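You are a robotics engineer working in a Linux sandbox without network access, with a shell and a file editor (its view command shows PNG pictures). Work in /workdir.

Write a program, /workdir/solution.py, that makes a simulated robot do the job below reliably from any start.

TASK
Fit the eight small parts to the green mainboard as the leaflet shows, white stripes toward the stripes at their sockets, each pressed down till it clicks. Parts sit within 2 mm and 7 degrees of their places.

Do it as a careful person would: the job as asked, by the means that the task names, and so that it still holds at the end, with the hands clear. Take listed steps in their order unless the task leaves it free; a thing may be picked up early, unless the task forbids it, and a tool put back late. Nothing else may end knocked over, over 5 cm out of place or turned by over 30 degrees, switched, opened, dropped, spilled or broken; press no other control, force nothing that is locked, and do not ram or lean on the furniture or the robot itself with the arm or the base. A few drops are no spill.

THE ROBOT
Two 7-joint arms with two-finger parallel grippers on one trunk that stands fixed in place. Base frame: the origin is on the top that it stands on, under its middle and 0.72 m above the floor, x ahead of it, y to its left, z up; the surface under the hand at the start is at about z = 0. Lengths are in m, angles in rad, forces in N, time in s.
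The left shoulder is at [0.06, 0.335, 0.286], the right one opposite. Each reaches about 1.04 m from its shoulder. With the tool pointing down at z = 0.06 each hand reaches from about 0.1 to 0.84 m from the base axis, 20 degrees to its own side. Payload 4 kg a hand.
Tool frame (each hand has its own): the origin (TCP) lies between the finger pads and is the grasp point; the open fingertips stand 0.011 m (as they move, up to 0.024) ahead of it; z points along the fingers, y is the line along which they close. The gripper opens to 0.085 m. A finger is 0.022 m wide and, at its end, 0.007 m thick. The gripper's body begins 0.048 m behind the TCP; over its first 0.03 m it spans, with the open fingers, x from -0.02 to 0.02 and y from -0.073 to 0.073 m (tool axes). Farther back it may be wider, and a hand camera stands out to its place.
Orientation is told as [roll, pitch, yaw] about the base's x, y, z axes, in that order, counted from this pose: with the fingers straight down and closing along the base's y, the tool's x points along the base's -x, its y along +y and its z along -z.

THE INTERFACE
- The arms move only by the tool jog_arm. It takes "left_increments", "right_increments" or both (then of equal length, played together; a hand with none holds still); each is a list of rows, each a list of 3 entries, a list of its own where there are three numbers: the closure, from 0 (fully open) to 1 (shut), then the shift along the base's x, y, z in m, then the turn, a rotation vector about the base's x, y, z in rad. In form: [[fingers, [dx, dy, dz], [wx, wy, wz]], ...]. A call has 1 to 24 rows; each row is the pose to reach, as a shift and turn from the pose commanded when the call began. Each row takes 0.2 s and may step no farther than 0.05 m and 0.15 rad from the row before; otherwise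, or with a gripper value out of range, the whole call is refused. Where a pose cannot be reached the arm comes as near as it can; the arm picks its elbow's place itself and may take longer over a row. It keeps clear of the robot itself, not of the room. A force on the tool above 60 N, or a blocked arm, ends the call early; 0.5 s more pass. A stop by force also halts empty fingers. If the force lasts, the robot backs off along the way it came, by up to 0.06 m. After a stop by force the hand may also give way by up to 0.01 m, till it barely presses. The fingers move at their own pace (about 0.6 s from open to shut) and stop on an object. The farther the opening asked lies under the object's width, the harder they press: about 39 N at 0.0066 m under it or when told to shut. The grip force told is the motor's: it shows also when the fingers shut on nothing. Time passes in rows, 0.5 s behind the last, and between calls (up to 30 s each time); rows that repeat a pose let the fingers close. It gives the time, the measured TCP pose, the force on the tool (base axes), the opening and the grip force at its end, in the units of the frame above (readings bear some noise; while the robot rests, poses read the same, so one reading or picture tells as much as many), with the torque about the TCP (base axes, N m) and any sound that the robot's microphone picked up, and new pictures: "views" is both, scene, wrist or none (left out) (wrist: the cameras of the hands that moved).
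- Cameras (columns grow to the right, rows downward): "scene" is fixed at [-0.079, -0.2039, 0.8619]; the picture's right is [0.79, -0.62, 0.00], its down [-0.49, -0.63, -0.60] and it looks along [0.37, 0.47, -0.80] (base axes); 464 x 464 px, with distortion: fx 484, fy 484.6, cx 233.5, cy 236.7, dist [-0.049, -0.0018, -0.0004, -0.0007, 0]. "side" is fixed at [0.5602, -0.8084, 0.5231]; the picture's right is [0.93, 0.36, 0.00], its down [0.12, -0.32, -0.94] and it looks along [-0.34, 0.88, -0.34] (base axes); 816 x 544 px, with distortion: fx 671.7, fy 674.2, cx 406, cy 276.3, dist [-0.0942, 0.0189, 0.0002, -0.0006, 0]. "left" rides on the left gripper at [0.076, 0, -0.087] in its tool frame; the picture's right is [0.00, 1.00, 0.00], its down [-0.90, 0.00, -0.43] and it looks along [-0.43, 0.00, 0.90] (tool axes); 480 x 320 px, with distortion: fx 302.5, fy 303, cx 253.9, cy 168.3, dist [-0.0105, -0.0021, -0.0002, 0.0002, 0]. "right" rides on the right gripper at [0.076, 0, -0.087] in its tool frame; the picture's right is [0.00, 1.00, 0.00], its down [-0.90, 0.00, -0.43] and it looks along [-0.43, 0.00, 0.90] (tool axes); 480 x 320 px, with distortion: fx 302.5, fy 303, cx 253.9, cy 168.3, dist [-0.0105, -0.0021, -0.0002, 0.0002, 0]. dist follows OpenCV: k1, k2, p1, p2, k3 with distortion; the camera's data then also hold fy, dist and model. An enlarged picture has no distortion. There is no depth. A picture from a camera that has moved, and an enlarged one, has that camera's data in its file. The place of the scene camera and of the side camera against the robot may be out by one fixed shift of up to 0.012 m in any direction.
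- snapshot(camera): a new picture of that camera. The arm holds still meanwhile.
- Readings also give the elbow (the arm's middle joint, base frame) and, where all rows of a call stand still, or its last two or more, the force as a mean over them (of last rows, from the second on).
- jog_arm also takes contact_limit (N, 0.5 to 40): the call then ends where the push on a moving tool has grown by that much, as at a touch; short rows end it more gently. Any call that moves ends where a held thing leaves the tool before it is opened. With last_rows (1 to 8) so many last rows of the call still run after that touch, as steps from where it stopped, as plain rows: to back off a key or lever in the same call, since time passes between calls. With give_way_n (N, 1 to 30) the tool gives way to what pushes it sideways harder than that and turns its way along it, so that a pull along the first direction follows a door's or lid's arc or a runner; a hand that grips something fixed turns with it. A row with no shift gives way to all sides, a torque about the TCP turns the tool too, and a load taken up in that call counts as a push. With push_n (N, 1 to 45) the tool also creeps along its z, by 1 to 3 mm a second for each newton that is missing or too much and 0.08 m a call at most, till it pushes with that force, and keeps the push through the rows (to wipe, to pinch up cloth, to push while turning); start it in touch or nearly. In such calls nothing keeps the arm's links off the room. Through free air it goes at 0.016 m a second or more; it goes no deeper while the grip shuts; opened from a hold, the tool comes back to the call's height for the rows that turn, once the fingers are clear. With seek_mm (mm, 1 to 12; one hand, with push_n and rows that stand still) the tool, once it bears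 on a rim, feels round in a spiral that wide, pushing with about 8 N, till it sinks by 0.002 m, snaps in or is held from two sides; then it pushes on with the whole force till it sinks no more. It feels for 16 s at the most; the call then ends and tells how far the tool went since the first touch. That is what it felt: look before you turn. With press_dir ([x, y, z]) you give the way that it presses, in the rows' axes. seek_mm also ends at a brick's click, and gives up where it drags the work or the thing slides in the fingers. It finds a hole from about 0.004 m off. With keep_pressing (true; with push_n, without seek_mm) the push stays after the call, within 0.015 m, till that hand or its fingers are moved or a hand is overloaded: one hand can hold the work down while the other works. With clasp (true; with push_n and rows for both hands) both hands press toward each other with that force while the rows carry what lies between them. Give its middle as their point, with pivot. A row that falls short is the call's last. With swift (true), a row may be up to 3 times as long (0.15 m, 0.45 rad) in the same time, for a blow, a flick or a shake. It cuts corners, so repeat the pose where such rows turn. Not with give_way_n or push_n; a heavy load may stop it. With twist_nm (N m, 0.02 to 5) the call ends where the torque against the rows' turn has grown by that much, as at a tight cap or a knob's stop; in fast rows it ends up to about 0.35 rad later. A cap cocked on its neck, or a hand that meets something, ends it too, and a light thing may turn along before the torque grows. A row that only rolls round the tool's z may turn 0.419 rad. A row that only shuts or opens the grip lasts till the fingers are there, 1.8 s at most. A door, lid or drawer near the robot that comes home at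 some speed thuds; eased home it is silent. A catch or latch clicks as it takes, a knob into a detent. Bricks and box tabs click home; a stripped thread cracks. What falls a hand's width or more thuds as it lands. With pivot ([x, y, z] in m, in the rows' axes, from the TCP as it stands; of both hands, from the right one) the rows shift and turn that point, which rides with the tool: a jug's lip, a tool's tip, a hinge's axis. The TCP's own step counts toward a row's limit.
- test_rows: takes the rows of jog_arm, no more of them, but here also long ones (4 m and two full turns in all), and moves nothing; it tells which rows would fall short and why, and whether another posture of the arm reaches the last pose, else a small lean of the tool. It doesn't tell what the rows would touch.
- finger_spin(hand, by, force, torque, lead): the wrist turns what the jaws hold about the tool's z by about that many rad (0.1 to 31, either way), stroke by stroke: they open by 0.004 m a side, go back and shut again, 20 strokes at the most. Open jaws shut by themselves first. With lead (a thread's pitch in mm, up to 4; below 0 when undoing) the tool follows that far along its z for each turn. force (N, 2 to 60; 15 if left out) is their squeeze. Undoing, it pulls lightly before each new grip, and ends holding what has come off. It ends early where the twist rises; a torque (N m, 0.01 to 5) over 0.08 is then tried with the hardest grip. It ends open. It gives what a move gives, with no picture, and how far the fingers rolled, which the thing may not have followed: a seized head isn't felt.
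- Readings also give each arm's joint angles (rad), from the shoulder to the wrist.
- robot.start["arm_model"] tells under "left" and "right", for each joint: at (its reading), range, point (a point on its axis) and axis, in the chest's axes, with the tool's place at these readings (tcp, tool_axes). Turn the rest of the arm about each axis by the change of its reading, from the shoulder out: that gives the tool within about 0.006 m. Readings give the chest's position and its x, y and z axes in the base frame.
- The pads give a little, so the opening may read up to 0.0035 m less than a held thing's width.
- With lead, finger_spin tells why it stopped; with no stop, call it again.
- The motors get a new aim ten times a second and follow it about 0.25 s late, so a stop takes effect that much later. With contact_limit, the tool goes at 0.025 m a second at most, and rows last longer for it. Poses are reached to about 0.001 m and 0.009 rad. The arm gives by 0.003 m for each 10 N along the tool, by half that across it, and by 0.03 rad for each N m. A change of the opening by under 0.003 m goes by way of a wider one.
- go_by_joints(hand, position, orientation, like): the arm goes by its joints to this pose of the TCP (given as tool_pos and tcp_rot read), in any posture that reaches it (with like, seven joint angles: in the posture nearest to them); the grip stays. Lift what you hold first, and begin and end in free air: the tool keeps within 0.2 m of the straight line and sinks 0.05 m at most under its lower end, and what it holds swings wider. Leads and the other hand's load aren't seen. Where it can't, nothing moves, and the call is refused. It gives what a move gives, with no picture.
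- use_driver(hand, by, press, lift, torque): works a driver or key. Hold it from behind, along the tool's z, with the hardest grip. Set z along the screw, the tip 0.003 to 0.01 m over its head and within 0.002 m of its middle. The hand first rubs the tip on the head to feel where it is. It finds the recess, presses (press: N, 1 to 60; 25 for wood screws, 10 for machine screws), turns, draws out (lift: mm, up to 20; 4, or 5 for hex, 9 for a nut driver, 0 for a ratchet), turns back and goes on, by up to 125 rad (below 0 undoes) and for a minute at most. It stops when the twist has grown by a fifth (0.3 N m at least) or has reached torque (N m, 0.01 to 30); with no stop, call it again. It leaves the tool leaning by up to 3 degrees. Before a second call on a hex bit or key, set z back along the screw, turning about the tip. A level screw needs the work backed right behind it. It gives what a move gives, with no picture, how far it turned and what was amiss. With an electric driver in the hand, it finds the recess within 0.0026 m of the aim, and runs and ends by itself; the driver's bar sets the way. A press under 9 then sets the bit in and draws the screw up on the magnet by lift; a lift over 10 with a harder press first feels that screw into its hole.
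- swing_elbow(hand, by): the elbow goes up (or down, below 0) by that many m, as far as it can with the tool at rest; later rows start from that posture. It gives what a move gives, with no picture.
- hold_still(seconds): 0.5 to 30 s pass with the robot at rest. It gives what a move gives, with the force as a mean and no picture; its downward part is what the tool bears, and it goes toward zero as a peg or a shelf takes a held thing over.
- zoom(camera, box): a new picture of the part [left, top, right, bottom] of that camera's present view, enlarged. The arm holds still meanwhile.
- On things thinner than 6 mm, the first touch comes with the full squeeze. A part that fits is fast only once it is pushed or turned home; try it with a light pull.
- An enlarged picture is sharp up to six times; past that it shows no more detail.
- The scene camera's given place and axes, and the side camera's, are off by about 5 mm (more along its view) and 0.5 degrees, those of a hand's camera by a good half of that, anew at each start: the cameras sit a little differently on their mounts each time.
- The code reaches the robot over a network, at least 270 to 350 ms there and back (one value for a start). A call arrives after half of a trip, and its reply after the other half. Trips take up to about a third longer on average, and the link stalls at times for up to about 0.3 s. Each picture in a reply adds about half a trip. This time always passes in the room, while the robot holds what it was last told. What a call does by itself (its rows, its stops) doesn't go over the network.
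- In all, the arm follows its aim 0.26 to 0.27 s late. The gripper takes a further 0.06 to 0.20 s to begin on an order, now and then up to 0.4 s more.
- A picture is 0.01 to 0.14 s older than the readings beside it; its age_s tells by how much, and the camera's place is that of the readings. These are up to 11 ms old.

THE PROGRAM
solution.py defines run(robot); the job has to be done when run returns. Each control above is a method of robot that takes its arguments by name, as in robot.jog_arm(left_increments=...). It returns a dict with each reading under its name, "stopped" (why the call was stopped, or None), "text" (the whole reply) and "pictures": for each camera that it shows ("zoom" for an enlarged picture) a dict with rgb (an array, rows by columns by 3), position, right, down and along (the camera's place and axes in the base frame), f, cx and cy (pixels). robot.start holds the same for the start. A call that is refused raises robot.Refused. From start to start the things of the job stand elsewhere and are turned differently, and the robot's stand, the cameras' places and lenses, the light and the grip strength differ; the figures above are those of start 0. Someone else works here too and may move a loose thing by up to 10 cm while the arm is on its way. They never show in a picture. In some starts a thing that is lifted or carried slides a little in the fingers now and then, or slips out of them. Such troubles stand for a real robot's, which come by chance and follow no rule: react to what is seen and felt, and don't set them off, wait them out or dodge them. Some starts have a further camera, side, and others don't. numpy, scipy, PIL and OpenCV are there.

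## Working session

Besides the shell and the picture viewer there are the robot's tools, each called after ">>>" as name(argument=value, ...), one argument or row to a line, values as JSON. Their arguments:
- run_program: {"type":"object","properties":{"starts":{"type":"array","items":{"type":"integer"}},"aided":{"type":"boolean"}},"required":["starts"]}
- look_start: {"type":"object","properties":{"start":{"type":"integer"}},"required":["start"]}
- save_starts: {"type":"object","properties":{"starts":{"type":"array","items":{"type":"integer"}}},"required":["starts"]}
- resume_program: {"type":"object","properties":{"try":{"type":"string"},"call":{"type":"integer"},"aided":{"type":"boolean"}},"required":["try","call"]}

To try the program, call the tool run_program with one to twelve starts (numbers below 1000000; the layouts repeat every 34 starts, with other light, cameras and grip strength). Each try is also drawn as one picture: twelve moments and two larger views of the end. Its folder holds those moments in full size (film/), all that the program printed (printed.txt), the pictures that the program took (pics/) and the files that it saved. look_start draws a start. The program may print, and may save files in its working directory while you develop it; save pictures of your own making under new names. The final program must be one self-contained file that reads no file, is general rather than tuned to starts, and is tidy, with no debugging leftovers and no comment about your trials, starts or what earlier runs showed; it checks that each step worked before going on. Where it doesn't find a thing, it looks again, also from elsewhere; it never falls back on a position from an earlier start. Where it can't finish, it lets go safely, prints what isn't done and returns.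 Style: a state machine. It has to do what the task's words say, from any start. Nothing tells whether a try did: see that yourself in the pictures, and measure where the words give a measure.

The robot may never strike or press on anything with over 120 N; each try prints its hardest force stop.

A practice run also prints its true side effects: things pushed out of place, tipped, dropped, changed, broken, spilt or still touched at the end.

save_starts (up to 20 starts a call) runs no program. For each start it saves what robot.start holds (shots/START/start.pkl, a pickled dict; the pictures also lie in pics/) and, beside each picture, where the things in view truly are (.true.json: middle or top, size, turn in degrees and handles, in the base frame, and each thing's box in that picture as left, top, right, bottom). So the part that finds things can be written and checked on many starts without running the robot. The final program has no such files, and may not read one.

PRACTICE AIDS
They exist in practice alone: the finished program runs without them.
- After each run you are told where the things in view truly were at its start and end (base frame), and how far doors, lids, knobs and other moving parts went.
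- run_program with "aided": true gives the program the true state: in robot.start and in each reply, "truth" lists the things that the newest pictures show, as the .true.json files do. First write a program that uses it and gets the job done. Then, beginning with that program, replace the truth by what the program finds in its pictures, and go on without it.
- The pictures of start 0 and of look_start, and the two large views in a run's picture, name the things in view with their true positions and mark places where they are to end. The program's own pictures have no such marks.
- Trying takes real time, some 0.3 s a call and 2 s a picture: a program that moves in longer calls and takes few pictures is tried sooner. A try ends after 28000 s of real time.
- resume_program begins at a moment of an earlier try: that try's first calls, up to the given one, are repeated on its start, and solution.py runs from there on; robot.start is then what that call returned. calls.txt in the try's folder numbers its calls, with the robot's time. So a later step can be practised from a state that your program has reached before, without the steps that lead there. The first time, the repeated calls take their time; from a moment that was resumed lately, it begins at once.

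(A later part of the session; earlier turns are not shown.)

```bash
cd /workdir && cat src/d_view.py src/e_search.py src/f_find.py
```

```text
# ---------------------------------------------------------------- pictures and edge fitting

TONE_AXES = np.array([[1, -1, 0], [0.5, 0.5, -1], [1 / 3, 1 / 3, 1 / 3]], np.float32)


def tone(rgb):
    """Red-green, yellow-blue and brightness on a log scale, where light and cast only add."""
    return np.log(np.asarray(rgb, np.float32) + 6) @ TONE_AXES.T


TONES = tone(list(COLOURS.values()))


def sample(image, pixels):
    """Bilinear values of an image at pixels (rows, columns, 2)."""
    return cv2.remap(image, pixels.astype(np.float32), None, cv2.INTER_LINEAR,
                     borderMode=cv2.BORDER_REPLICATE)


class View:
    """A picture with its camera; `cover` lists the bodies of the hand that hide part of it."""

    def __init__(self, picture, frame=None, cover=()):
        self.rgb = cv2.GaussianBlur(np.asarray(picture["rgb"], np.float32), (0, 0), 0.6)
        self.focal = np.array([picture["f"], picture.get("fy", picture["f"])])
        self.middle = np.array([picture["cx"], picture["cy"]])
        self.distortion = np.array(picture.get("dist", np.zeros(5)), float)
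        self.size = np.array(self.rgb.shape[1::-1])
        self.frame = told_camera(picture) if frame is None else frame
        self.cover = list(cover)

    @property
    def eye(self):
        return self.frame[:3, 3]

    def project(self, points):
        local = (points - self.eye) @ self.frame[:3, :3]
        flat = np.clip(local[..., :2] / np.maximum(local[..., 2:], 1e-3), -1.5, 1.5)
        x, y = flat[..., 0], flat[..., 1]
        k1, k2, p1, p2, k3 = self.distortion
        square = x * x + y * y
        scale = 1 + square * (k1 + square * (k2 + square * k3))
        bent = np.stack([x * scale + 2 * p1 * x * y + p2 * (square + 2 * x * x),
                         y * scale + 2 * p2 * x * y + p1 * (square + 2 * y * y)], -1)
        return bent * self.focal + self.middle - 0.5

    def rays(self, pixels):
        flat = (np.reshape(pixels, (-1, 1, 2)) + 0.5 - self.middle) / self.focal
        flat = cv2.undistortPoints(flat.astype(float), np.eye(3), self.distortion)[:, 0]
        return unit(np.column_stack([flat, np.ones(len(flat))])) @ self.frame[:3, :3].T

    def on_plane(self, pixels, height):
        rays = self.rays(pixels)
        return self.eye + rays * (height - self.eye[2]) / np.minimum(rays[:, 2:], -1e-3)

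    def holds(self, pixels, margin=2):
        return np.all((pixels >= margin) & (pixels <= self.size - 1 - margin), axis=-1)

    def offset(self, first, second):
        """How far the second point lies beside the line of sight through the first."""
        return np.linalg.norm(np.cross(unit(first - self.eye), second - self.eye))

    def pixel_size(self, point):
        return max((point - self.eye) @ self.frame[:3, 2], 0.02) / self.focal[0]


def told_camera(picture):
    axes = np.array([picture["right"], picture["down"], picture["along"]], float).T
    return pose(picture["position"], Rotation.from_matrix(axes).as_matrix())


class Outline:
    """The edge points of a shape that one view shows, with the contrast expected across each."""

    def __init__(self, view, shape, frame, others=()):
        self.view = view
        points = apply(frame, shape.points)
        index = np.flatnonzero(view.holds(view.project(points), 4))
        bodies = [(shape, frame)] + list(others) + view.cover
        distance = np.linalg.norm(points[index] - view.eye, axis=1)
        sight = (points[index] - view.eye) / distance[:, None]
        index = index[cast_scene(bodies, view.eye, sight)[0] > distance - 0.4 * MM]
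        points, sight = points[index], unit(points[index] - view.eye)
        across = np.cross(shape.tangent[index] @ frame[:3, :3].T, sight)
        lengthwise = np.linalg.norm(across, axis=1)
        across = unit(across)
        gap = max(0.2 * MM, 0.9 * view.pixel_size(apply(frame, shape.centre)))
        sides = [cast_scene(bodies, view.eye, unit(points + side * gap * across - view.eye))
                 for side in (1, -1)]
        (range_a, material_a, face_a, body_a), (range_b, material_b, face_b, body_b) = sides
        leap = np.abs(np.minimum(range_a, 9) - np.minimum(range_b, 9)) > 6 * gap + 1.5 * MM
        keep = (material_a != material_b) | (face_a != face_b) | leap
        keep &= ((body_a == 0) | (body_b == 0)) & (lengthwise > 0.3)
        contrast = (TONES[material_a] - TONES[material_b]) * (1, 1, 0.7)
        strength = np.linalg.norm(contrast, axis=1)
        shiny = (material_a == MATERIAL["metal"]) | (material_b == MATERIAL["metal"])
        certain = (strength > 0.3) & ~shiny
        outward, fillet = shape.outward[index], shape.fillet[shape.owner[index]]
        local_across = across @ frame[:3, :3]
        facing = outward * (sight @ frame[:3, :3])
        rim = (facing.max(1) > 0) & (facing.min(1) < 0)
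        side = np.sign(np.sum(outward * local_across, axis=1))[:, None]
        bulge = np.where(rim[:, None], side * local_across, unit(outward))
        self.index = index[keep]
        self.offset = (fillet[:, None] * (bulge - outward))[keep]
        self.points = shape.points[self.index] + self.offset
        self.across = local_across[keep]
        self.contrast = (unit(contrast) * certain[:, None])[keep]
        self.weight = (lengthwise * np.where(certain, 1.0, np.where(rim, 0.4, 0.15)))[keep]

    def measure(self, frame, reach):
        """Finds each edge within reach: the plane through the eye that holds it, and a weight."""
        view = self.view
        points, across = apply(frame, self.points), self.across @ frame[:3, :3].T
        if not len(points):
            return points, np.zeros(0)
        sight = unit(points - view.eye)
        pixel = view.pixel_size(points.mean(0))
        step = max(0.5 * pixel, reach / 14)
        count = max(int(reach / step), 3) + 3
        offsets = np.arange(-count, count + 1) * step
        centre = view.project(points)
        normal = (view.project(points + MM * across) - centre) / MM
        along = (view.project(points + MM * np.cross(sight, across)) - centre) / MM
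        line = centre[:, None] + offsets[:, None] * normal[:, None]
        profile = sum(sample(view.rgb, line + slide * MM * along[:, None]) for slide in (-0.35, 0, 0.35)) / 3
        ahead, behind = profile[:, 4:], profile[:, :-4]
        slope = np.linalg.norm(profile[:, 3:-1] - profile[:, 1:-3] + 0.5 * (ahead - behind), axis=2)
        change = (tone(ahead) - tone(behind)) * (1, 1, 0.7)
        agreement = np.einsum("nkc,nc->nk", unit(change), self.contrast)
        agreement = np.where(self.contrast.any(1)[:, None], np.clip(0.3 + 1.5 * agreement, 0, 1), 1)
        relative = slope / (np.linalg.norm(ahead + behind, axis=2) / 2 + 40)
        quality = relative ** 2 / (relative ** 2 + 0.13 ** 2) * agreement
        peak = (slope[:, 1:-1] >= slope[:, 2:]) & (slope[:, 1:-1] > slope[:, :-2])
        nearness = np.exp(-0.5 * (offsets[3:-3] / max(0.6 * reach, 1.5 * pixel)) ** 2)
        merit = quality[:, 1:-1] * peak * nearness
        rows, best = np.arange(len(points)), merit.argmax(1) + 1
        before, top, after = (slope[rows, best + k] for k in (-1, 0, 1))
        found = offsets[best + 2] + step * np.clip(0.5 * (after - before) / (2 * top - before - after + 1e-6), -1, 1)
        weight = self.weight * quality[rows, best] * peak[rows, best - 1]
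        weight *= np.where(self.contrast.any(1), 1, min(MM / reach, 1) ** 3)
        seen = unit(points + found[:, None] * across - view.eye)
        return unit(across - np.sum(across * seen, axis=1)[:, None] * seen), weight


def fit_edges(views, shape, frame, slack, reaches, others=(), prior=None):
    """Refines a pose on the edges seen; returns it with the share of edges that agree.

    The columns of `slack` (6 x n) are the shifts and turns about the shape's centre that the
    pose may take, each as long as its standard deviation from the prior (default: the guess).
    """
    prior = frame if prior is None else prior
    pivot = apply(prior, shape.centre)
    start = np.concatenate([apply(frame, shape.centre) - pivot, turn_vector(frame @ inverse(prior))])
    state = np.linalg.lstsq(slack, start, rcond=None)[0]
    agreeing = total = 0.0
    for reach in reaches:
        outlines = [Outline(view, shape, frame, others) for view in views]
        for _ in range(2):
            measured = [outline.measure(frame, reach) for outline in outlines]
            for _ in range(3):
                centre = apply(frame, shape.centre)
                matrix, vector = np.eye(len(state)), -state
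                agreeing = total = 0.0
                for outline, (normal, weight) in zip(outlines, measured):
                    points = apply(frame, outline.points)
                    error = np.sum(normal * (points - outline.view.eye), axis=1)
                    pixel = outline.view.pixel_size(centre)
                    scale = max(0.3 * reach, 0.12 * MM, 0.4 * pixel)
                    trust = weight / (1 + (error / scale) ** 2) ** 2 / (2.5 * scale) ** 2
                    rows = np.hstack([normal, np.cross(points - centre, normal)]) @ slack
                    matrix += rows.T @ (rows * trust[:, None])
                    vector -= rows.T @ (error * trust)
                    agreeing += np.sum(weight * np.exp(-0.5 * (error / max(0.25 * MM, 0.7 * pixel)) ** 2))
                    total += outline.weight.sum()
                state = state + np.linalg.solve(matrix, vector)
                frame = nudged(prior, slack @ state, pivot)
    return frame, agreeing / (total + 5)


def slack_of(shifts, turns, axes=np.eye(3)):
    """Slack with these standard deviations (m, rad) along and about the columns of `axes`."""
    slack = np.zeros((6, 6))
    slack[:3, :3], slack[3:, 3:] = axes * shifts, axes * turns
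    return slack


# ---------------------------------------------------------------- coarse search


def edge_field(view, blur):
    """Gradients of the three tones, levelled so that faint and strong edges count alike."""
    tones = tone(cv2.GaussianBlur(view.rgb, (0, 0), blur)) * np.float32([1, 1, 0.7])
    field = np.concatenate([cv2.Sobel(tones, -1, 1, 0), cv2.Sobel(tones, -1, 0, 1)], -1) * blur / 8
    return field / np.sqrt(np.sum(field ** 2, axis=-1, keepdims=True) + 0.05 ** 2)


def search(view, shape, guesses, span, grain, others=()):
    """Slides each guessed pose over its plane; returns (score, pose) pairs, the best first."""
    pixel = view.pixel_size(apply(guesses[0], shape.centre))
    field = edge_field(view, max(grain / pixel, 1.0))
    steps = np.arange(-span, span + 1e-9, max(0.8 * grain, pixel)) / pixel
    slides = np.stack(np.meshgrid(steps, steps), -1).reshape(-1, 2)
    results = []
    for guess in guesses:
        outline = Outline(view, shape, guess, others)
        points = apply(guess, outline.points)
        pixels = view.project(points)
        normal = unit(view.project(points + MM * outline.across @ guess[:3, :3].T) - pixels)
        pattern = np.hstack([outline.contrast * normal[:, :1], outline.contrast * normal[:, 1:]])
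        weight = outline.weight * outline.contrast.any(1)
        spots = np.clip(np.rint(pixels[:, None] + slides).astype(int), 0, view.size - 1)
        scores = np.einsum("nkc,nc->k", field[spots[..., 1], spots[..., 0]], pattern * weight[:, None])
        centre = apply(guess, shape.centre)
        before, after = view.on_plane(view.project(centre) + [(0, 0), slides[scores.argmax()]], centre[2])
        results.append((scores.max() / (weight.sum() + 8), shifted(guess, after - before)))
    return sorted(results, key=lambda result: -result[0])


# ---------------------------------------------------------------- finding things

FINE = np.array([2, 1, 0.6]) * MM
SEARCH_AREA = ((-0.45, 0.38), (-0.36, 0.34))    # about the board, in its frame


def top_down(view, frame, area, pitch):
    """A grid of points in a frame's plane, their tones in the view, and which are in the picture."""
    grid = np.meshgrid(*[np.arange(low, high, pitch) for low, high in area], [0.0])
    points = apply(frame, np.stack(grid, -1)[:, :, 0])
    pixels = view.project(points)
    inside = view.holds(pixels) & ((points - view.eye) @ view.frame[:3, 2] > 0.03)
    return points, tone(sample(view.rgb, pixels)), inside


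def peaks(response, window, least):
    """Cells where the response is the highest within the window, the strongest first."""
    response, cells = response.copy(), []
    while response.max() > least and len(cells) < 25:
        row, column = np.unravel_index(response.argmax(), response.shape)
        cells.append((row, column))
        response[max(row - window, 0):row + window + 1, max(column - window, 0):column + window + 1] = 0
    return cells


def best_fit(fits):
    return max(fits, key=lambda fit: fit[1], default=(None, 0.0))


def refit_board(view, guess, span, others=()):
    """The board's pose near a guess and how well it agrees."""
    turns = [guess @ pose(rotation=turn(yaw * Z)) for yaw in (0, -0.04, 0.04)]
    guess = search(view, ROUGH_BOARD, turns, span, 0.0015, others)[0][1]
    slack = slack_of([0.008, 0.008, 0.005], [0.012, 0.012, 0.04])
    return fit_edges([view], BOARD, guess, slack, np.array([4, 2.5, 1.5, 1]) * MM, others)


def locate_board(view):
    """The board's pose, sought at the greenest patches of a view, and how well it agrees."""
    points, tones, inside = top_down(view, pose(PCB_TOP * MM * Z), ((-0.3, 1), (-1, 1)), 0.005)
    if not inside.any():
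        return None, 0.0
    green = inside & (tones[..., 0] < np.median(tones[inside, 0]) - 0.4) & (tones[..., 2] > 2.8)
    slack, fits = slack_of([0.008, 0.008, 0.003], [0.006, 0.006, 0.06]), []
    for cell in peaks(cv2.GaussianBlur(green.astype(np.float32), (0, 0), 8), 20, 0.12)[:4]:
        turns = [pose(points[cell] * (1, 1, 0), turn(yaw * Z)) for yaw in np.radians(np.arange(0, 360, 6))]
        fits += [fit_edges([view], BOARD, guess, slack, np.array([5, 3, 2]) * MM)
                 for _, guess in search(view, ROUGH_BOARD, turns, 0.04, 0.0025)[:3]]
        if best_fit(fits)[1] > 0.45:
            break
    return best_fit(fits)


def locate_leaflet(views, board):
    """The pose of the leaflet that leans behind the board and how well it agrees."""
    turns = [board @ pose((x, y, 0), turn(yaw * Z)) @ LEAN
             for x in np.arange(-0.15, 0.16, 0.06) for y in (0.14, 0.2, 0.26) for yaw in np.arange(-0.3, 0.31, 0.1)]
    showing = [view for view in views if view.holds(view.project(apply(board @ pose(0.2 * Y) @ LEAN, LEAFLET.points))).mean() > 0.2]
    guesses = [frame for view in showing[:3] for _, frame in search(view, LEAFLET, turns, 0.04, 0.006)[:4]]
    slack = slack_of([0.02, 0.02, 0.003], [0.01, 0.01, 0.06])
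    return best_fit(fit_edges(views, LEAFLET, guess, slack, np.array([14, 8, 5]) * MM) for guess in guesses)


def likeness(difference, wanted):
    """How much a difference of tones from the ground is like the wanted one (0 to 1)."""
    weights = np.array([1, 1, 0.22])
    difference, wanted = difference * weights, wanted * weights
    square = np.sum(wanted ** 2, axis=-1)
    along = np.sum(difference * wanted, axis=-1) / (square + 1e-6)
    cosine = np.sum(unit(difference) * unit(wanted), axis=-1)
    return np.clip(2.5 * along - 0.5, 0, 1) * np.clip(3.5 - along, 0, 1) * np.exp((cosine - 1) / 0.07) * (square > 0.05)


def spots(view, board, bodies, screens):
    """Where a view differs from the known bodies toward a kind's colour: (kind, place), clearest first.

    Nothing is sought behind the screens.
    """
    points, tones, inside = top_down(view, shifted(board, 0.012 * Z), SEARCH_AREA, 0.002)
    _, material, _, body = cast_scene(bodies + screens + view.cover, view.eye, unit(points[inside] - view.eye))
    expected, hidden = np.zeros(inside.shape, int), ~inside
    expected[inside], hidden[inside] = material, body >= len(bodies)
    table = ~hidden & (expected == MATERIAL["table"]) & (np.abs(apply(inverse(board), points)[..., 1]) < 0.25)
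    if table.sum() < 400:
        return []
    cast = np.median(tones[table], axis=0) - TONES[MATERIAL["table"]]
    found = []
    for kind in KINDS + (HOLDER,):
        like = likeness(tones - cast - TONES[expected], TONES[MATERIAL[kind.colour]] - TONES[expected])
        like = like * ~cv2.dilate(np.uint8(hidden | (expected == MATERIAL[kind.colour])), np.ones((3, 3))).astype(bool)
        near, around = (cv2.GaussianBlur(like, (0, 0), size / 0.002) for size in (kind.shape.radius / 4, 0.025))
        response = near - 1.5 * around
        found += [(response[cell], kind, points[cell]) for cell in peaks(response, 10, 0.15)]
    return [(kind, place) for _, kind, place in sorted(found, key=lambda spot: -spot[0])]


def distinct(results, count):
    """The best poses of a search that differ clearly in their turn."""
    frames = []
    for _, frame in results:
        if len(frames) < count and all(apart(frame, other)[1] > 0.3 for other in frames):
            frames.append(frame)
    return frames


def turned(frame, kind, yaw):
    """A part's pose turned about the upright through its centre."""
    return nudged(frame, np.r_[0, 0, 0, yaw * Z], apply(frame, kind.shape.centre))


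def has_colour(view, kind, frame):
    """Whether the picture shows a coloured kind's hue where the part would be."""
    wanted = TONES[MATERIAL[kind.colour], :2]
    main = kind.shape.material == MATERIAL[kind.colour]
    shares = np.random.default_rng(0).random((30, main.sum(), 3))
    points = apply(frame, kind.shape.low[main] + shares * (kind.shape.high - kind.shape.low)[main])
    hues = tone(sample(view.rgb, view.project(points)))[..., :2]
    alike = (unit(hues) @ unit(wanted) > 0.85) & (hues @ wanted > 0.3 * wanted @ wanted)
    return np.linalg.norm(wanted) < 0.3 or alike.mean() > 0.3


def lacks_stripe(view, kind, frame, others):
    """Whether the place of the white stripe is in plain sight and yet does not look white."""
    if MATERIAL["white"] not in kind.shape.material or unit(view.eye - frame[:3, 3]) @ frame[:3, 2] < 0.5:
        return False
    index = list(kind.shape.material).index(MATERIAL["white"])
    low, high = kind.shape.low[index], kind.shape.high[index]
    line = apply(frame, low + (np.outer(np.linspace(0.05, 0.95, 40), X) + (0, 0.5, 1)) * (high - low))
    bodies = [(kind.shape, frame)] + list(others) + view.cover
    seen = view.holds(view.project(line))
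    for slide in np.array([X + Y, X - Y, Y - X, -X - Y]) @ frame[:3, :3].T * 0.6 * MM:
        seen &= cast_scene(bodies, view.eye, unit(line + slide - view.eye))[1] == MATERIAL["white"]
    if seen.sum() < 6:
        return False
    stripe, body = tone(sample(view.rgb, view.project(np.array([line, line + 2.1 * MM * frame[:3, 1]])[:, seen])))
    white = (np.abs(stripe[:, 0]) < 0.35) & (stripe[:, 1] > -0.35)
    if kind.colour == "grey":
        white &= stripe[:, 2] > body[:, 2] + 0.15
    pixels = np.random.default_rng(0).random((1, 200, 2)) * (view.size - 1)
    bare = cast_scene(bodies, view.eye, view.rays(pixels))[3] < 0
    if bare.sum() > 50:
        table = np.median(tone(sample(view.rgb, pixels))[0, bare], axis=0)
        white &= (stripe[:, 1] < table[1] - 0.09) | (stripe[:, 2] > table[2] + 0.2)
    return white.mean() < 0.5


def fit_part(view, kind, guess, slack, reaches, others):
    """Like fit_edges for a part; a pose that lacks its stripe counts half."""
    frame, agreement = fit_edges([view], kind.shape, guess, slack, reaches, others)
    return frame, agreement * (0.5 if lacks_stripe(view, kind, frame, others) else 1)


def seems_reversed(view, kind, frame, others):
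    """Whether the picture agrees better with the part turned end for end."""
    slack = slack_of([0.001, 0.002, 0.001], [0.02] * 3, frame[:3, :3])
    guesses = [frame] + [frame @ pose(slide * Y, HALF_TURN) for slide in (0, -0.003, 0.003)]
    own, *turned_round = [fit_part(view, kind, guess, slack, FINE, others)[1] for guess in guesses]
    return max(turned_round) > 1.05 * own


def locate_part(view, kind, place, grounds, others):
    """The pose of a part seen near a place, resting at one of these heights, and how well it agrees."""
    fits, raised = [], bool(max(grounds) > 0)
    slack = slack_of([0.003, 0.003, 0.006], [0.25, 0.25, 0.15]) if raised else \
        slack_of([0.003, 0.003, 0.0002], [0.002, 0.002, 0.15])
    for rests, favour in ((kind.rests[:1], 1.0), (kind.rests[1:], 0.88)):
        guesses = []
        for rest, ground in itertools.product(rests, grounds):
            foot = view.on_plane(view.project(place), ground + apply(rest, kind.shape.centre)[2])[0] * (1, 1, 0)
            guesses += [pose(foot + ground * Z, turn(yaw * Z)) @ rest for yaw in np.radians(np.arange(0, 360, 12))]
        frames = distinct(search(view, kind.rough, guesses, 0.014, 0.001), 3 + len(rests))
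        frames.append(turned(frames[0], kind, math.pi))
        for frame in frames:
            if has_colour(view, kind, frame):
                turns = [turned(frame, kind, yaw) for yaw in (0, -0.07, 0.07)]
                frame = search(view, kind.rough, turns, 0.004, 0.0005)[0][1]
                frame, agreement = fit_part(view, kind, frame, slack, np.r_[[3 * MM] * raised, FINE], others)
                fits.append((frame, favour * agreement))
        if not fits or best_fit(fits)[1] > 0.42:
            break
    return best_fit(fits)


def locate_held(view, kind, tool, held, others):
    """The pose of a part in the tool frame, sought near the last known one, and how well it agrees."""
    axes, guess = tool[:3, :3], tool @ held
    slack = slack_of([0.002, 0.001, 0.002], [0.02, 0.08, 0.02], axes)
    frame, agreement = fit_edges([view], kind.shape, guess, slack, FINE, others)
    if agreement < 0.42:
        pinch = apply(tool, 0.016 * Z)
        guesses = [nudged(guess, np.r_[axes @ (x, 0, z), angle * axes[:, 1]], pinch)
                   for x in np.array([-4, 0, 4]) * MM for z in np.array([-4, 0, 4, 8]) * MM for angle in (-0.3, 0, 0.3)]
        rough = [fit_edges([view], kind.rough, start, slack, [3 * MM, 1.5 * MM], others) for start in guesses]
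        moved = best_fit(fit_edges([view], kind.shape, start, slack, FINE, others)
                         for start, _ in sorted(rough, key=lambda fit: -fit[1])[:4])
        if moved[1] > 1.3 * agreement:
            frame, agreement = moved
    return inverse(tool) @ frame, agreement


def calibrate_mount(sightings, board):
    """The camera's pose on the hand and the board's pose, from (tool pose, board in camera) pairs."""
    def varied(frame, step):
        return frame @ pose(step[:3], turn(step[3:]))

    def misfit(steps):
        mount, frame = varied(NOMINAL_MOUNT, steps[:6]), varied(board, steps[6:])
        errors = [inverse(frame) @ tool @ mount @ seen for tool, seen in sightings]
        return np.concatenate([np.r_[error[:3, 3] / 0.0003, turn_vector(error) / 0.004] for error in errors]
                              + [steps[:3] / 0.004, steps[3:6] / 0.008, [frame[2, 3] / 0.0005], frame[2, :2] / 0.002])

    result = least_squares(misfit, np.zeros(12), loss="soft_l1", f_scale=2.0, x_scale=0.001)
    scatter = np.abs(result.fun[:6 * len(sightings)]).max()
    return varied(NOMINAL_MOUNT, result.x[:6]), varied(board, result.x[6:]), scatter
```

```bash
cd /workdir && cat src/h_plan.py
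```

```text
# ---------------------------------------------------------------- grips

PAD_HALF, PAD_CORNER = 11 * MM, 2 * MM
CELL = 0.7 * MM
MOST_TILT = math.radians(62)
ROOMY, TIGHT = 9 * MM, 4 * MM   # how much wider than the part the fingers open
RISE = 0.012                    # a part first goes straight up by this much


@dataclasses.dataclass
class Grip:
    tool: np.ndarray    # the tool's pose in the part's frame
    width: float
    spare: float = TIGHT
    flaw: float = 0.0
    family: tuple = ()  # grips of one family differ only in where the pads lie


@functools.cache
def side_view(kind, axis):
    """Cells that the part covers when seen along an axis, and its extent along that axis in each."""
    shape, plane = kind.shape, [other for other in range(3) if other != axis]
    lines = [np.arange(low + CELL / 2, high, CELL) for low, high in shape.bounds[:, plane].T]
    cells = np.stack(np.meshgrid(*lines), -1).reshape(-1, 1, 2)
    inside = np.all((cells >= shape.low[:, plane]) & (cells <= shape.high[:, plane]), axis=2)
    covered = inside.any(1)
    points = np.zeros((covered.sum(), 3))
    points[:, plane] = cells[covered, 0]
    return (points, np.where(inside, shape.low[:, axis], np.inf).min(1)[covered],
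            np.where(inside, shape.high[:, axis], -np.inf).max(1)[covered])


def grips_for(kind, frame):
    """The ways to pinch a part that lies at this pose, with the fingertips clear of the table."""
    up, grips = frame[2, :3], []
    for axis, degrees in itertools.product(range(3), range(0, 360, 10)):
        closing = np.eye(3)[axis]
        ahead = turn(math.radians(degrees) * closing) @ (X if axis == 2 else -Z)
        if abs(up[axis]) > 0.6 or -up @ ahead < math.cos(MOST_TILT):
            continue
        side = np.cross(closing, ahead)
        points, low, high = side_view(kind, axis)
        depth, across = points @ ahead, points @ side
        for offset in np.median(across) + np.array([0, -3, 3, -6, 6, -8, 8, -10, 10, -12, 12]) * MM:
            corner = frame[2, 3] + offset * up @ side - (PAD_HALF - PAD_CORNER) * abs(up @ side)
            deepest = PAD_CORNER + (corner - PAD_CORNER - 0.9 * MM) / -(up @ ahead)
            for tip in np.unique(np.minimum(deepest, depth.min() + np.array([6, 8.5, 11, 14, 17, 21]) * MM)):
                outside = np.hypot(np.maximum(np.abs(across - offset) - PAD_HALF + PAD_CORNER, 0),
                                   np.maximum(depth - tip + PAD_CORNER, 0)) - PAD_CORNER
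                near = outside < 1.2 * MM
                if not near.any():
                    continue
                first, last = low[near].min(), high[near].max()
                held = (outside < 0) & (low < first + 0.4 * MM) & (high > last - 0.4 * MM)
                area = held.sum() * (CELL / MM) ** 2
                if area < (1.5 if axis == 2 else 10):
                    continue
                lever = abs(across[held].mean() - offset) + np.linalg.norm(points[held, :2].mean(0))
                flaw = -0.6 * math.log(min(area / 130, 1)) + 0.03 * lever / MM + (0, 0.1, 1)[axis]
                origin = (tip - tip_reach(last - first)) * ahead + offset * side + (first + last) / 2 * closing
                grips += [Grip(pose(origin, np.column_stack([flip * side, flip * closing, ahead])),
                               round(last - first, 4), ROOMY, flaw, (axis, degrees, flip)) for flip in (1, -1)]
    return grips


def stand_off(tool):
    """Where the hand waits before and after it grips or releases at this tool pose."""
    return shifted(tool, (RISE + 0.025) * Z - 0.04 * tool[:3, 2])


# ---------------------------------------------------------------- the bench


@dataclasses.dataclass(eq=False)
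class Part:
    kind: Kind
    frame: np.ndarray
    agreement: float = 0.0

    @property
    def centre(self):
        return apply(self.frame, self.kind.shape.centre)


class Bench:
    """What is known to stand where."""

    def __init__(self):
        self.board = self.leaflet = None
        self.loose, self.seated, self.parking = [], set(), {}

    def seat(self, socket):
        kind, _, x, y, _, _, top = SOCKETS[socket]
        return self.board @ pose((x * MM, y * MM, top * MM - kind.plug))

    def seats(self, socket):
        seat = self.seat(socket)
        return [seat, seat @ pose(rotation=HALF_TURN)] if SOCKETS[socket][0].symmetric else [seat]

    def fitted_bodies(self, without=None):
        return [(SOCKETS[socket][0].rough, self.seat(socket)) for socket in self.seated - {without}]

    def bodies(self):
        """The board and the parts in it, as a camera sees them."""
        return [(BOARD, self.board), (BASE_PLATE, self.board)] + self.fitted_bodies()

    def grounds(self, place, kind):
        """The heights at which a part seen at this place may rest."""
        outside = np.abs(apply(inverse(self.board), place)[:2])
        heights = [0.0] * bool(np.any(outside > BOARD.size[:2] / 2))
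        if np.all(outside < BASE_PLATE.size[:2] / 2 + 0.003):
            heights += [PCB_TOP * MM, 0.026] if not heights else [BASE_PLATE.bounds[1, 2]]
        return heights

    def standing_blocks(self):
        """The tall things that stand still. The work space ends a fixed way from the board."""
        blocks = list(ROBOT_BLOCKS)
        if self.board is not None:
            blocks += [block(self.board, *limits) for limits in BEYOND_WORK_SPACE]
        if self.leaflet is not None:
            blocks.append(block(self.leaflet, (-0.21, 0, -0.17), (0.21, 0.297, 0), 0.008))
        return blocks

    def tall_blocks(self, hand):
        """What the whole arm has to mind while the other one is parked."""
        return self.standing_blocks() + arm_blocks(other_hand(hand), self.parking[other_hand(hand)])

    def low_blocks(self, without=None):
        """What only the hand comes near: the board, its fittings and the parts."""
        play = np.array([0.6, 0.6, 0]) * MM
        blocks = [block(self.board, (-0.103, -0.065, 0), (0.103, 0.065, 0.011)),
                  block(self.board, (-0.086, -0.056, 0), (0.086, 0.056, PCB_TOP * MM + 0.0012)),
                  block(self.board, (-0.043, 0.04, 0), (0.043, 0.049, 0.028))]
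        for socket, (kind, _, x, y, width, depth, top) in enumerate(SOCKETS):
            half = np.array([width, depth, 0]) / 2 * MM + play
            blocks.append(block(self.board @ pose((x * MM, y * MM, 0)), -half, half + top * MM * Z))
            if socket in self.seated:
                blocks.append(block(self.seat(socket), *(kind.shape.bounds + [-play, play])))
        return blocks + [block(part.frame, *part.kind.shape.bounds, 1.5 * MM)
                         for part in self.loose if part is not without]


# ---------------------------------------------------------------- postures and routes

CLUTTER = block(pose(), (-3, -3, -1), (3, 3, 0.035))


def clearance(hand, joints, balls, tall, low=()):
    """Least distance from the arm, the hand and its load to the obstacles and to the arm itself."""
    elbow, wrist, tool = forward(hand, joints)
    centres = carried(tool, balls)
    return np.minimum.reduce([gap(*arm_balls(hand, elbow, wrist), tall), gap(centres, balls[:, 3], tall + list(low)),
                              own_gap(hand, elbow, centres, balls[:, 3])])


def arm_costs(hand, tools, tall):
    """Cost and final joints (move, posture) of straight moves given by their poses (move, pose)."""
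    joints, balls = postures(hand, tools), hand_balls(0.03)
    room = joint_room(joints).min(1)
    leap = np.abs(np.diff(joints, axis=1)).max(axis=(1, 3), initial=0)
    cost = np.full(room.shape, np.inf)
    move, posture = np.nonzero((room > 0.07) & (leap < 0.7))
    if len(move):
        chosen = joints[move, :, posture]
        elbow, wrist, tool = forward(hand, chosen)
        space = np.minimum(gap(*arm_balls(hand, elbow, wrist), tall),
                           own_gap(hand, elbow, carried(tool, balls), balls[:, 3])).min(1)
        straight_wrist = np.abs(chosen[..., 5]).min(1)
        cost[move, posture] = np.where(space > 0.004, 0.4 * np.abs(SWIVELS[posture])
                                       + 4 * np.maximum(0.3 - room[move, posture], 0)
                                       + 4 * np.maximum(0.3 - straight_wrist, 0)
                                       + 20 * np.maximum(0.04 - space, 0), np.inf)
    return cost, joints[:, -1]


def swing(first, second):
    """How far apart two postures are; the roll of the hand counts little."""
    return np.linalg.norm((first - second) * (1, 1, 0.8, 0.8, 0.5, 0.6, 0.25), axis=-1)


def parking_posture(hand, blocks, board, joints):
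    """A posture with the hand held high on its own side, as far from the board as there is room."""
    side = np.sign(SHOULDER[hand][1])
    options = np.array([np.array([side * heading, lean, 0, bend, 0, 1.7, 0]) * SENSE[hand]
                        for heading in np.arange(0, 1.9, 0.15) for lean in (0, -0.25) for bend in (1.0, 1.3)])
    options[:, 6] = np.clip(joints[6], -2.6, 2.6)
    space = clearance(hand, options, hand_balls(FULL_OPENING), blocks)
    away = np.linalg.norm(forward(hand, options)[2][:, :3, 3] - board[:3, 3], axis=1)
    return options[np.argmax(10 * np.minimum(space, 0.07) + away)]


def route(hand, start, goal, balls, tall, low):
    """Postures that lead from start to goal with room to spare, or None (a lazy road map)."""
    low = low + [CLUTTER]
    random = np.random.default_rng(0)
    ends = np.array([start, goal])
    end_space = clearance(hand, ends, balls, tall, low)

    def free(first, second):
        path = np.linspace(first, second, int(np.abs(second - first).max() / 0.04) + 3)
        from_ends = np.abs(path[:, None] - ends).max(-1)
        margin = np.minimum((end_space - 0.003 + 0.04 * from_ends).min(1), 0.015)
        return np.all(clearance(hand, path, balls, tall, low) > margin)

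    if free(start, goal):
        return [goal]
    for spread in (0.25, 0.5, 0.9):
        shares = np.clip(random.uniform(-0.3, 1.3, (500, 1)), 0, 1)
        nodes = start + shares * (goal - start) + random.normal(0, spread, (500, 7)) * random.uniform(0.3, 1, (500, 1))
        nodes = nodes[(joint_room(nodes) > 0.1) & (clearance(hand, nodes, balls, tall, low) > 0.02)]
        nodes = np.vstack([ends, nodes[:200]])
        lengths, checked = swing(nodes[:, None], nodes) + 0.25, set()
        while len(checked) < 700:
            before = dijkstra(lengths, indices=1, return_predecessors=True)[1]
            if before[0] < 0:
                break
            chain = [0]
            while chain[-1] != 1:
                chain.append(before[chain[-1]])
            for edge in zip(chain, chain[1:]):
                if edge not in checked:
                    checked.add(edge)
                    if not free(*nodes[list(edge)]):
                        lengths[edge] = lengths[edge[::-1]] = 0
                        break
            else:
                return list(nodes[chain[1:]])
    return None


def sight_is_clear(eyes, targets, blocks):
    """Whether the lines from the eyes to the targets pass all blocks but the table."""
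    eyes, targets = np.broadcast_arrays(eyes, targets)
    return gap(np.moveaxis(np.linspace(eyes, targets, 60), 0, -2), 0, blocks[1:]) > 0.004


def viewpoints(hand, target, distances, tall):
    """Costs and postures from which the hand's camera looks at a target."""
    tools = []
    for distance, yaw, pitch, roll in itertools.product(distances, np.radians(np.arange(0, 360, 30)),
                                                        (0, 0.35, -0.3, 0.7), (0, -0.35, 0.35)):
        rotation = turn(yaw * Z) @ TOOL_DOWN @ turn(pitch * Y) @ turn(roll * X)
        tools.append(pose(target - rotation @ apply(NOMINAL_MOUNT, distance * unit(Z - 0.1 * Y)), rotation))
    tools, balls = np.array(tools), hand_balls(FULL_OPENING)
    eyes = (tools @ NOMINAL_MOUNT)[:, :3, 3]
    steepness = unit(eyes - target)[:, 2]
    usable = (gap(carried(tools, balls), balls[:, 3], tall + [CLUTTER]) > 0.025) & (steepness > 0.7)
    usable &= sight_is_clear(eyes, target, tall)
    if not usable.any():
        return np.zeros(0), np.zeros((0, 7))
    cost, joints = arm_costs(hand, tools[usable, None], tall)
    cost += 3 * (1 - steepness[usable, None])
    return cost[np.isfinite(cost)], joints[np.isfinite(cost)]


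# ---------------------------------------------------------------- plans for moving a part

STAGING_COST, OTHER_HAND_COST, EASY = 2.0, 0.7, 5.5


@dataclasses.dataclass
class Transfer:
    cost: float
    part: Part
    hand: str
    grip: Grip
    goal: np.ndarray    # where the part is to go
    socket: int         # None if it is only to be set down
    joints: np.ndarray  # the posture at the first stand-off


def cheapest(transfers):
    return min(filter(None, transfers), key=lambda transfer: transfer.cost, default=None)


def pad_costs(grips, frame, blocks, spare=None):
    """How badly each grip suits a part at this pose, as far as the hand alone goes."""
    tools = frame @ np.reshape([grip.tool for grip in grips], (-1, 4, 4))
    openings = np.reshape([(grip.width, spare or grip.spare) for grip in grips], (-1, 2))
    tilt = np.arccos(np.clip(-tools[:, 2, 2], -1, 1))
    cost = np.full(len(grips), np.inf)
    for opening in np.unique(openings[tilt < MOST_TILT], axis=0):
        rows, balls = np.flatnonzero((openings == opening).all(1) & (tilt < MOST_TILT)), hand_balls(*opening)
        centres = carried(tools[rows], balls)
        space = gap(centres, balls[:, 3], blocks[1:])
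        over_table = (centres[..., 2] - balls[:, 3]).min(1)
        cost[rows] = np.where((space > 0) & (over_table > 0.3 * MM),
                              0.25 * np.maximum(3 - space / MM, 0) + 0.8 * tilt[rows], np.inf)
    return cost


def visit_costs(hand, kind, grips, frame, tall, low, spare=None):
    """Cost and stand-off joints (grip, posture) of going to a part's pose and away again."""
    tools = frame @ np.array([grip.tool for grip in grips])
    away = np.array([stand_off(tool)[:3, 3] - tool[:3, 3] - RISE * Z for tool in tools])
    shifts = np.stack([0 * away, 0 * away + RISE / 2 * Z] + [RISE * Z + share * away for share in (0, 0.2, 0.5, 1)], 1)
    line = poses(tools[:, None, :3, 3] + shifts, tools[:, None, :3, :3])
    cost, joints = arm_costs(hand, line[:, [0, -1]], tall)
    load = load_balls(kind, frame)
    for row in np.flatnonzero(np.isfinite(cost).any(1)):
        balls = hand_balls(grips[row].width, spare or grips[row].spare)
        space = min(gap(carried(line[row], balls), balls[:, 3], tall + low).min(),
                    gap(load[:, :3] + shifts[row, 2:, None], load[:, 3], low).min() + 3 * MM)
        cost[row] += 0 if space > 0 else np.inf
    return cost, joints


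class Handling:
    """The ways to take one part from a pose, with the arms as they stand."""

    def __init__(self, bench, part, frame, arms, shunned=()):
        self.bench, self.part, self.frame, self.arms, self.shunned = bench, part, frame, arms, shunned
        self.low = bench.low_blocks(without=part)
        self.blocks = bench.standing_blocks() + self.low
        grips = grips_for(part.kind, frame)
        grips = [grip if np.isfinite(cost) else dataclasses.replace(grip, spare=TIGHT, flaw=grip.flaw + 1)
                 for grip, cost in zip(grips, pad_costs(grips, frame, self.blocks))]
        costs = pad_costs(grips, frame, self.blocks)
        self.grips = [grip for grip, cost in zip(grips, costs) if np.isfinite(cost)]
        self.costs = costs[np.isfinite(costs)] + [grip.flaw for grip in self.grips]
        self.picks = {}

    def pick_costs(self, hand, rows):
        fresh = [row for row in rows if (hand, row) not in self.picks]
        if fresh:
            results = visit_costs(hand, self.part.kind, [self.grips[row] for row in fresh], self.frame,
                                  self.bench.tall_blocks(hand), self.low)
            self.picks.update(zip([(hand, row) for row in fresh], zip(*results)))
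        return map(np.array, zip(*[self.picks[hand, row] for row in rows]))

    def to(self, goal, socket=None, limit=np.inf):
        """The best transfer straight to a goal that costs less than the limit, or None."""
        costs = self.costs + 1.3 * pad_costs(self.grips, goal, self.blocks, TIGHT)
        families = {self.grips[row].family: row for row in np.argsort(-costs) if costs[row] < limit}
        rows, best = np.array(list(families.values()), int), None
        for hand, (joints, surcharge) in self.arms.items() if len(rows) else ():
            pick, pick_joints = self.pick_costs(hand, rows)
            pick = pick + 0.1 * swing(pick_joints, joints) + costs[rows, None] + surcharge
            pick += [[self.shunned.count((hand, self.grips[row].family))] for row in rows]
            hopeful = np.flatnonzero(pick.min(1) < limit)
            if not len(hopeful):
                continue
            grips, pick, pick_joints = [self.grips[row] for row in rows[hopeful]], pick[hopeful], pick_joints[hopeful]
            put, put_joints = visit_costs(hand, self.part.kind, grips, goal,
                                          self.bench.tall_blocks(hand), self.low, TIGHT)
            total = pick + (put[:, None] + 0.2 * swing(pick_joints[:, :, None], put_joints[:, None])).min(2)
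            row, posture = np.unravel_index(total.argmin(), total.shape)
            if total[row, posture] < limit:
                limit = total[row, posture]
                best = Transfer(limit, self.part, hand, grips[row], goal, socket, pick_joints[row, posture])
        return best

    def fitting(self, sockets, limit=np.inf):
        """The best transfer straight into one of the sockets, or None."""
        best = None
        for socket in sockets:
            for seat in self.bench.seats(socket):
                best = self.to(seat, socket, best.cost if best else limit) or best
        return best

    def staging(self, sockets):
        """The best transfer to a place on the table from which the part is easier to fit, or None."""
        kind, best = self.part.kind, None
        for place in free_places(self.bench, self.part):
            for rest, yaw in itertools.product(better_rests(kind, self.frame), np.radians(np.arange(0, 360, 45))):
                goal = pose(place, self.bench.board[:3, :3] @ turn(yaw * Z)) @ rest
                limit = (best.cost if best else 40) - STAGING_COST
                first = self.to(goal, limit=limit - 0.5)
                if first is None:
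                    continue
                second = Handling(self.bench, self.part, goal, self.arms).fitting(sockets[:1], limit - first.cost)
                first.cost += STAGING_COST + (second.cost if second else 20)
                best = cheapest([best, first])
            if best and best.cost < 10:
                break
        return best


def better_rests(kind, frame):
    """The ways to set a part down that bring it no farther from how it is fitted."""
    if kind.symmetric:
        return [rest for rest in kind.rests if abs(rest[2, 1]) > 0.9]
    return kind.rests[:1] + [rest for rest in kind.rests[1:] if frame[2, 2] + 0.3 < rest[2, 2] < 0.5]


def free_places(bench, part):
    """Roomy places on the table near the board, the handiest first."""
    grid = np.stack(np.meshgrid(np.arange(-0.25, 0.26, 0.025), np.arange(-0.15, 0.16, 0.025), [0.02]), -1)
    places = apply(bench.board, grid.reshape(-1, 3))
    room = gap(places[:, None], 0, bench.low_blocks(without=part))
    tall_room = gap(places[:, None], 0, bench.standing_blocks()[1:])
    span = np.min([np.abs(np.linalg.norm((places - shoulder)[:, :2], axis=1) - 0.45)
                   for shoulder in SHOULDER.values()], axis=0)
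    merit = (2 * np.minimum(room, 0.06) + np.minimum(tall_room, 0.16) - 0.5 * span
             - 0.1 * np.linalg.norm(places - part.centre, axis=1))
    chosen = []
    for row in np.argsort(-merit):
        if (room[row] > part.kind.shape.radius + 0.015 and tall_room[row] > 0.06
                and all(np.linalg.norm(places[row] - other) > 0.09 for other in chosen)):
            chosen.append(places[row])
    return [place * (1, 1, 0) for place in chosen[:5]]


def resting_place(bench, hand, part, grip, joints):
    """A free pose on the table for a part that is held with this grip, and the posture over it."""
    tall, low, options = bench.tall_blocks(hand), bench.low_blocks(), []
    for place, (rank, rest), yaw in itertools.product(free_places(bench, part), enumerate(part.kind.rests),
                                                      np.radians(np.arange(0, 360, 45))):
        goal = pose(place + 1.5 * MM * Z, turn(yaw * Z)) @ rest
        if np.isfinite(pad_costs([grip], goal, tall + low)[0]):
            cost, postures_there = visit_costs(hand, part.kind, [grip], goal, tall, low)
            cost = cost[0] + 0.3 * swing(postures_there[0], joints) + 2 * (rank > 0)
            options.append((cost.min(), shifted(goal, -1.5 * MM * Z), postures_there[0, cost.argmin()]))
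    cost, goal, posture = min(options, key=lambda option: option[0], default=(np.inf, None, None))
    return (goal, posture) if np.isfinite(cost) else None


def plan_transfer(bench, parts, sockets, arms, shunned=()):
    """The next transfer: into a socket if that is easy enough, else to a better place."""
    handlings = [Handling(bench, part, part.frame, arms, shunned) for part in parts]
    best = None
    for handling in handlings:
        best = handling.fitting(sockets, best.cost if best else np.inf) or best
    if best is None or best.cost > EASY:
        best = cheapest([best] + [handling.staging(sockets) for handling in handlings])
    return best
```

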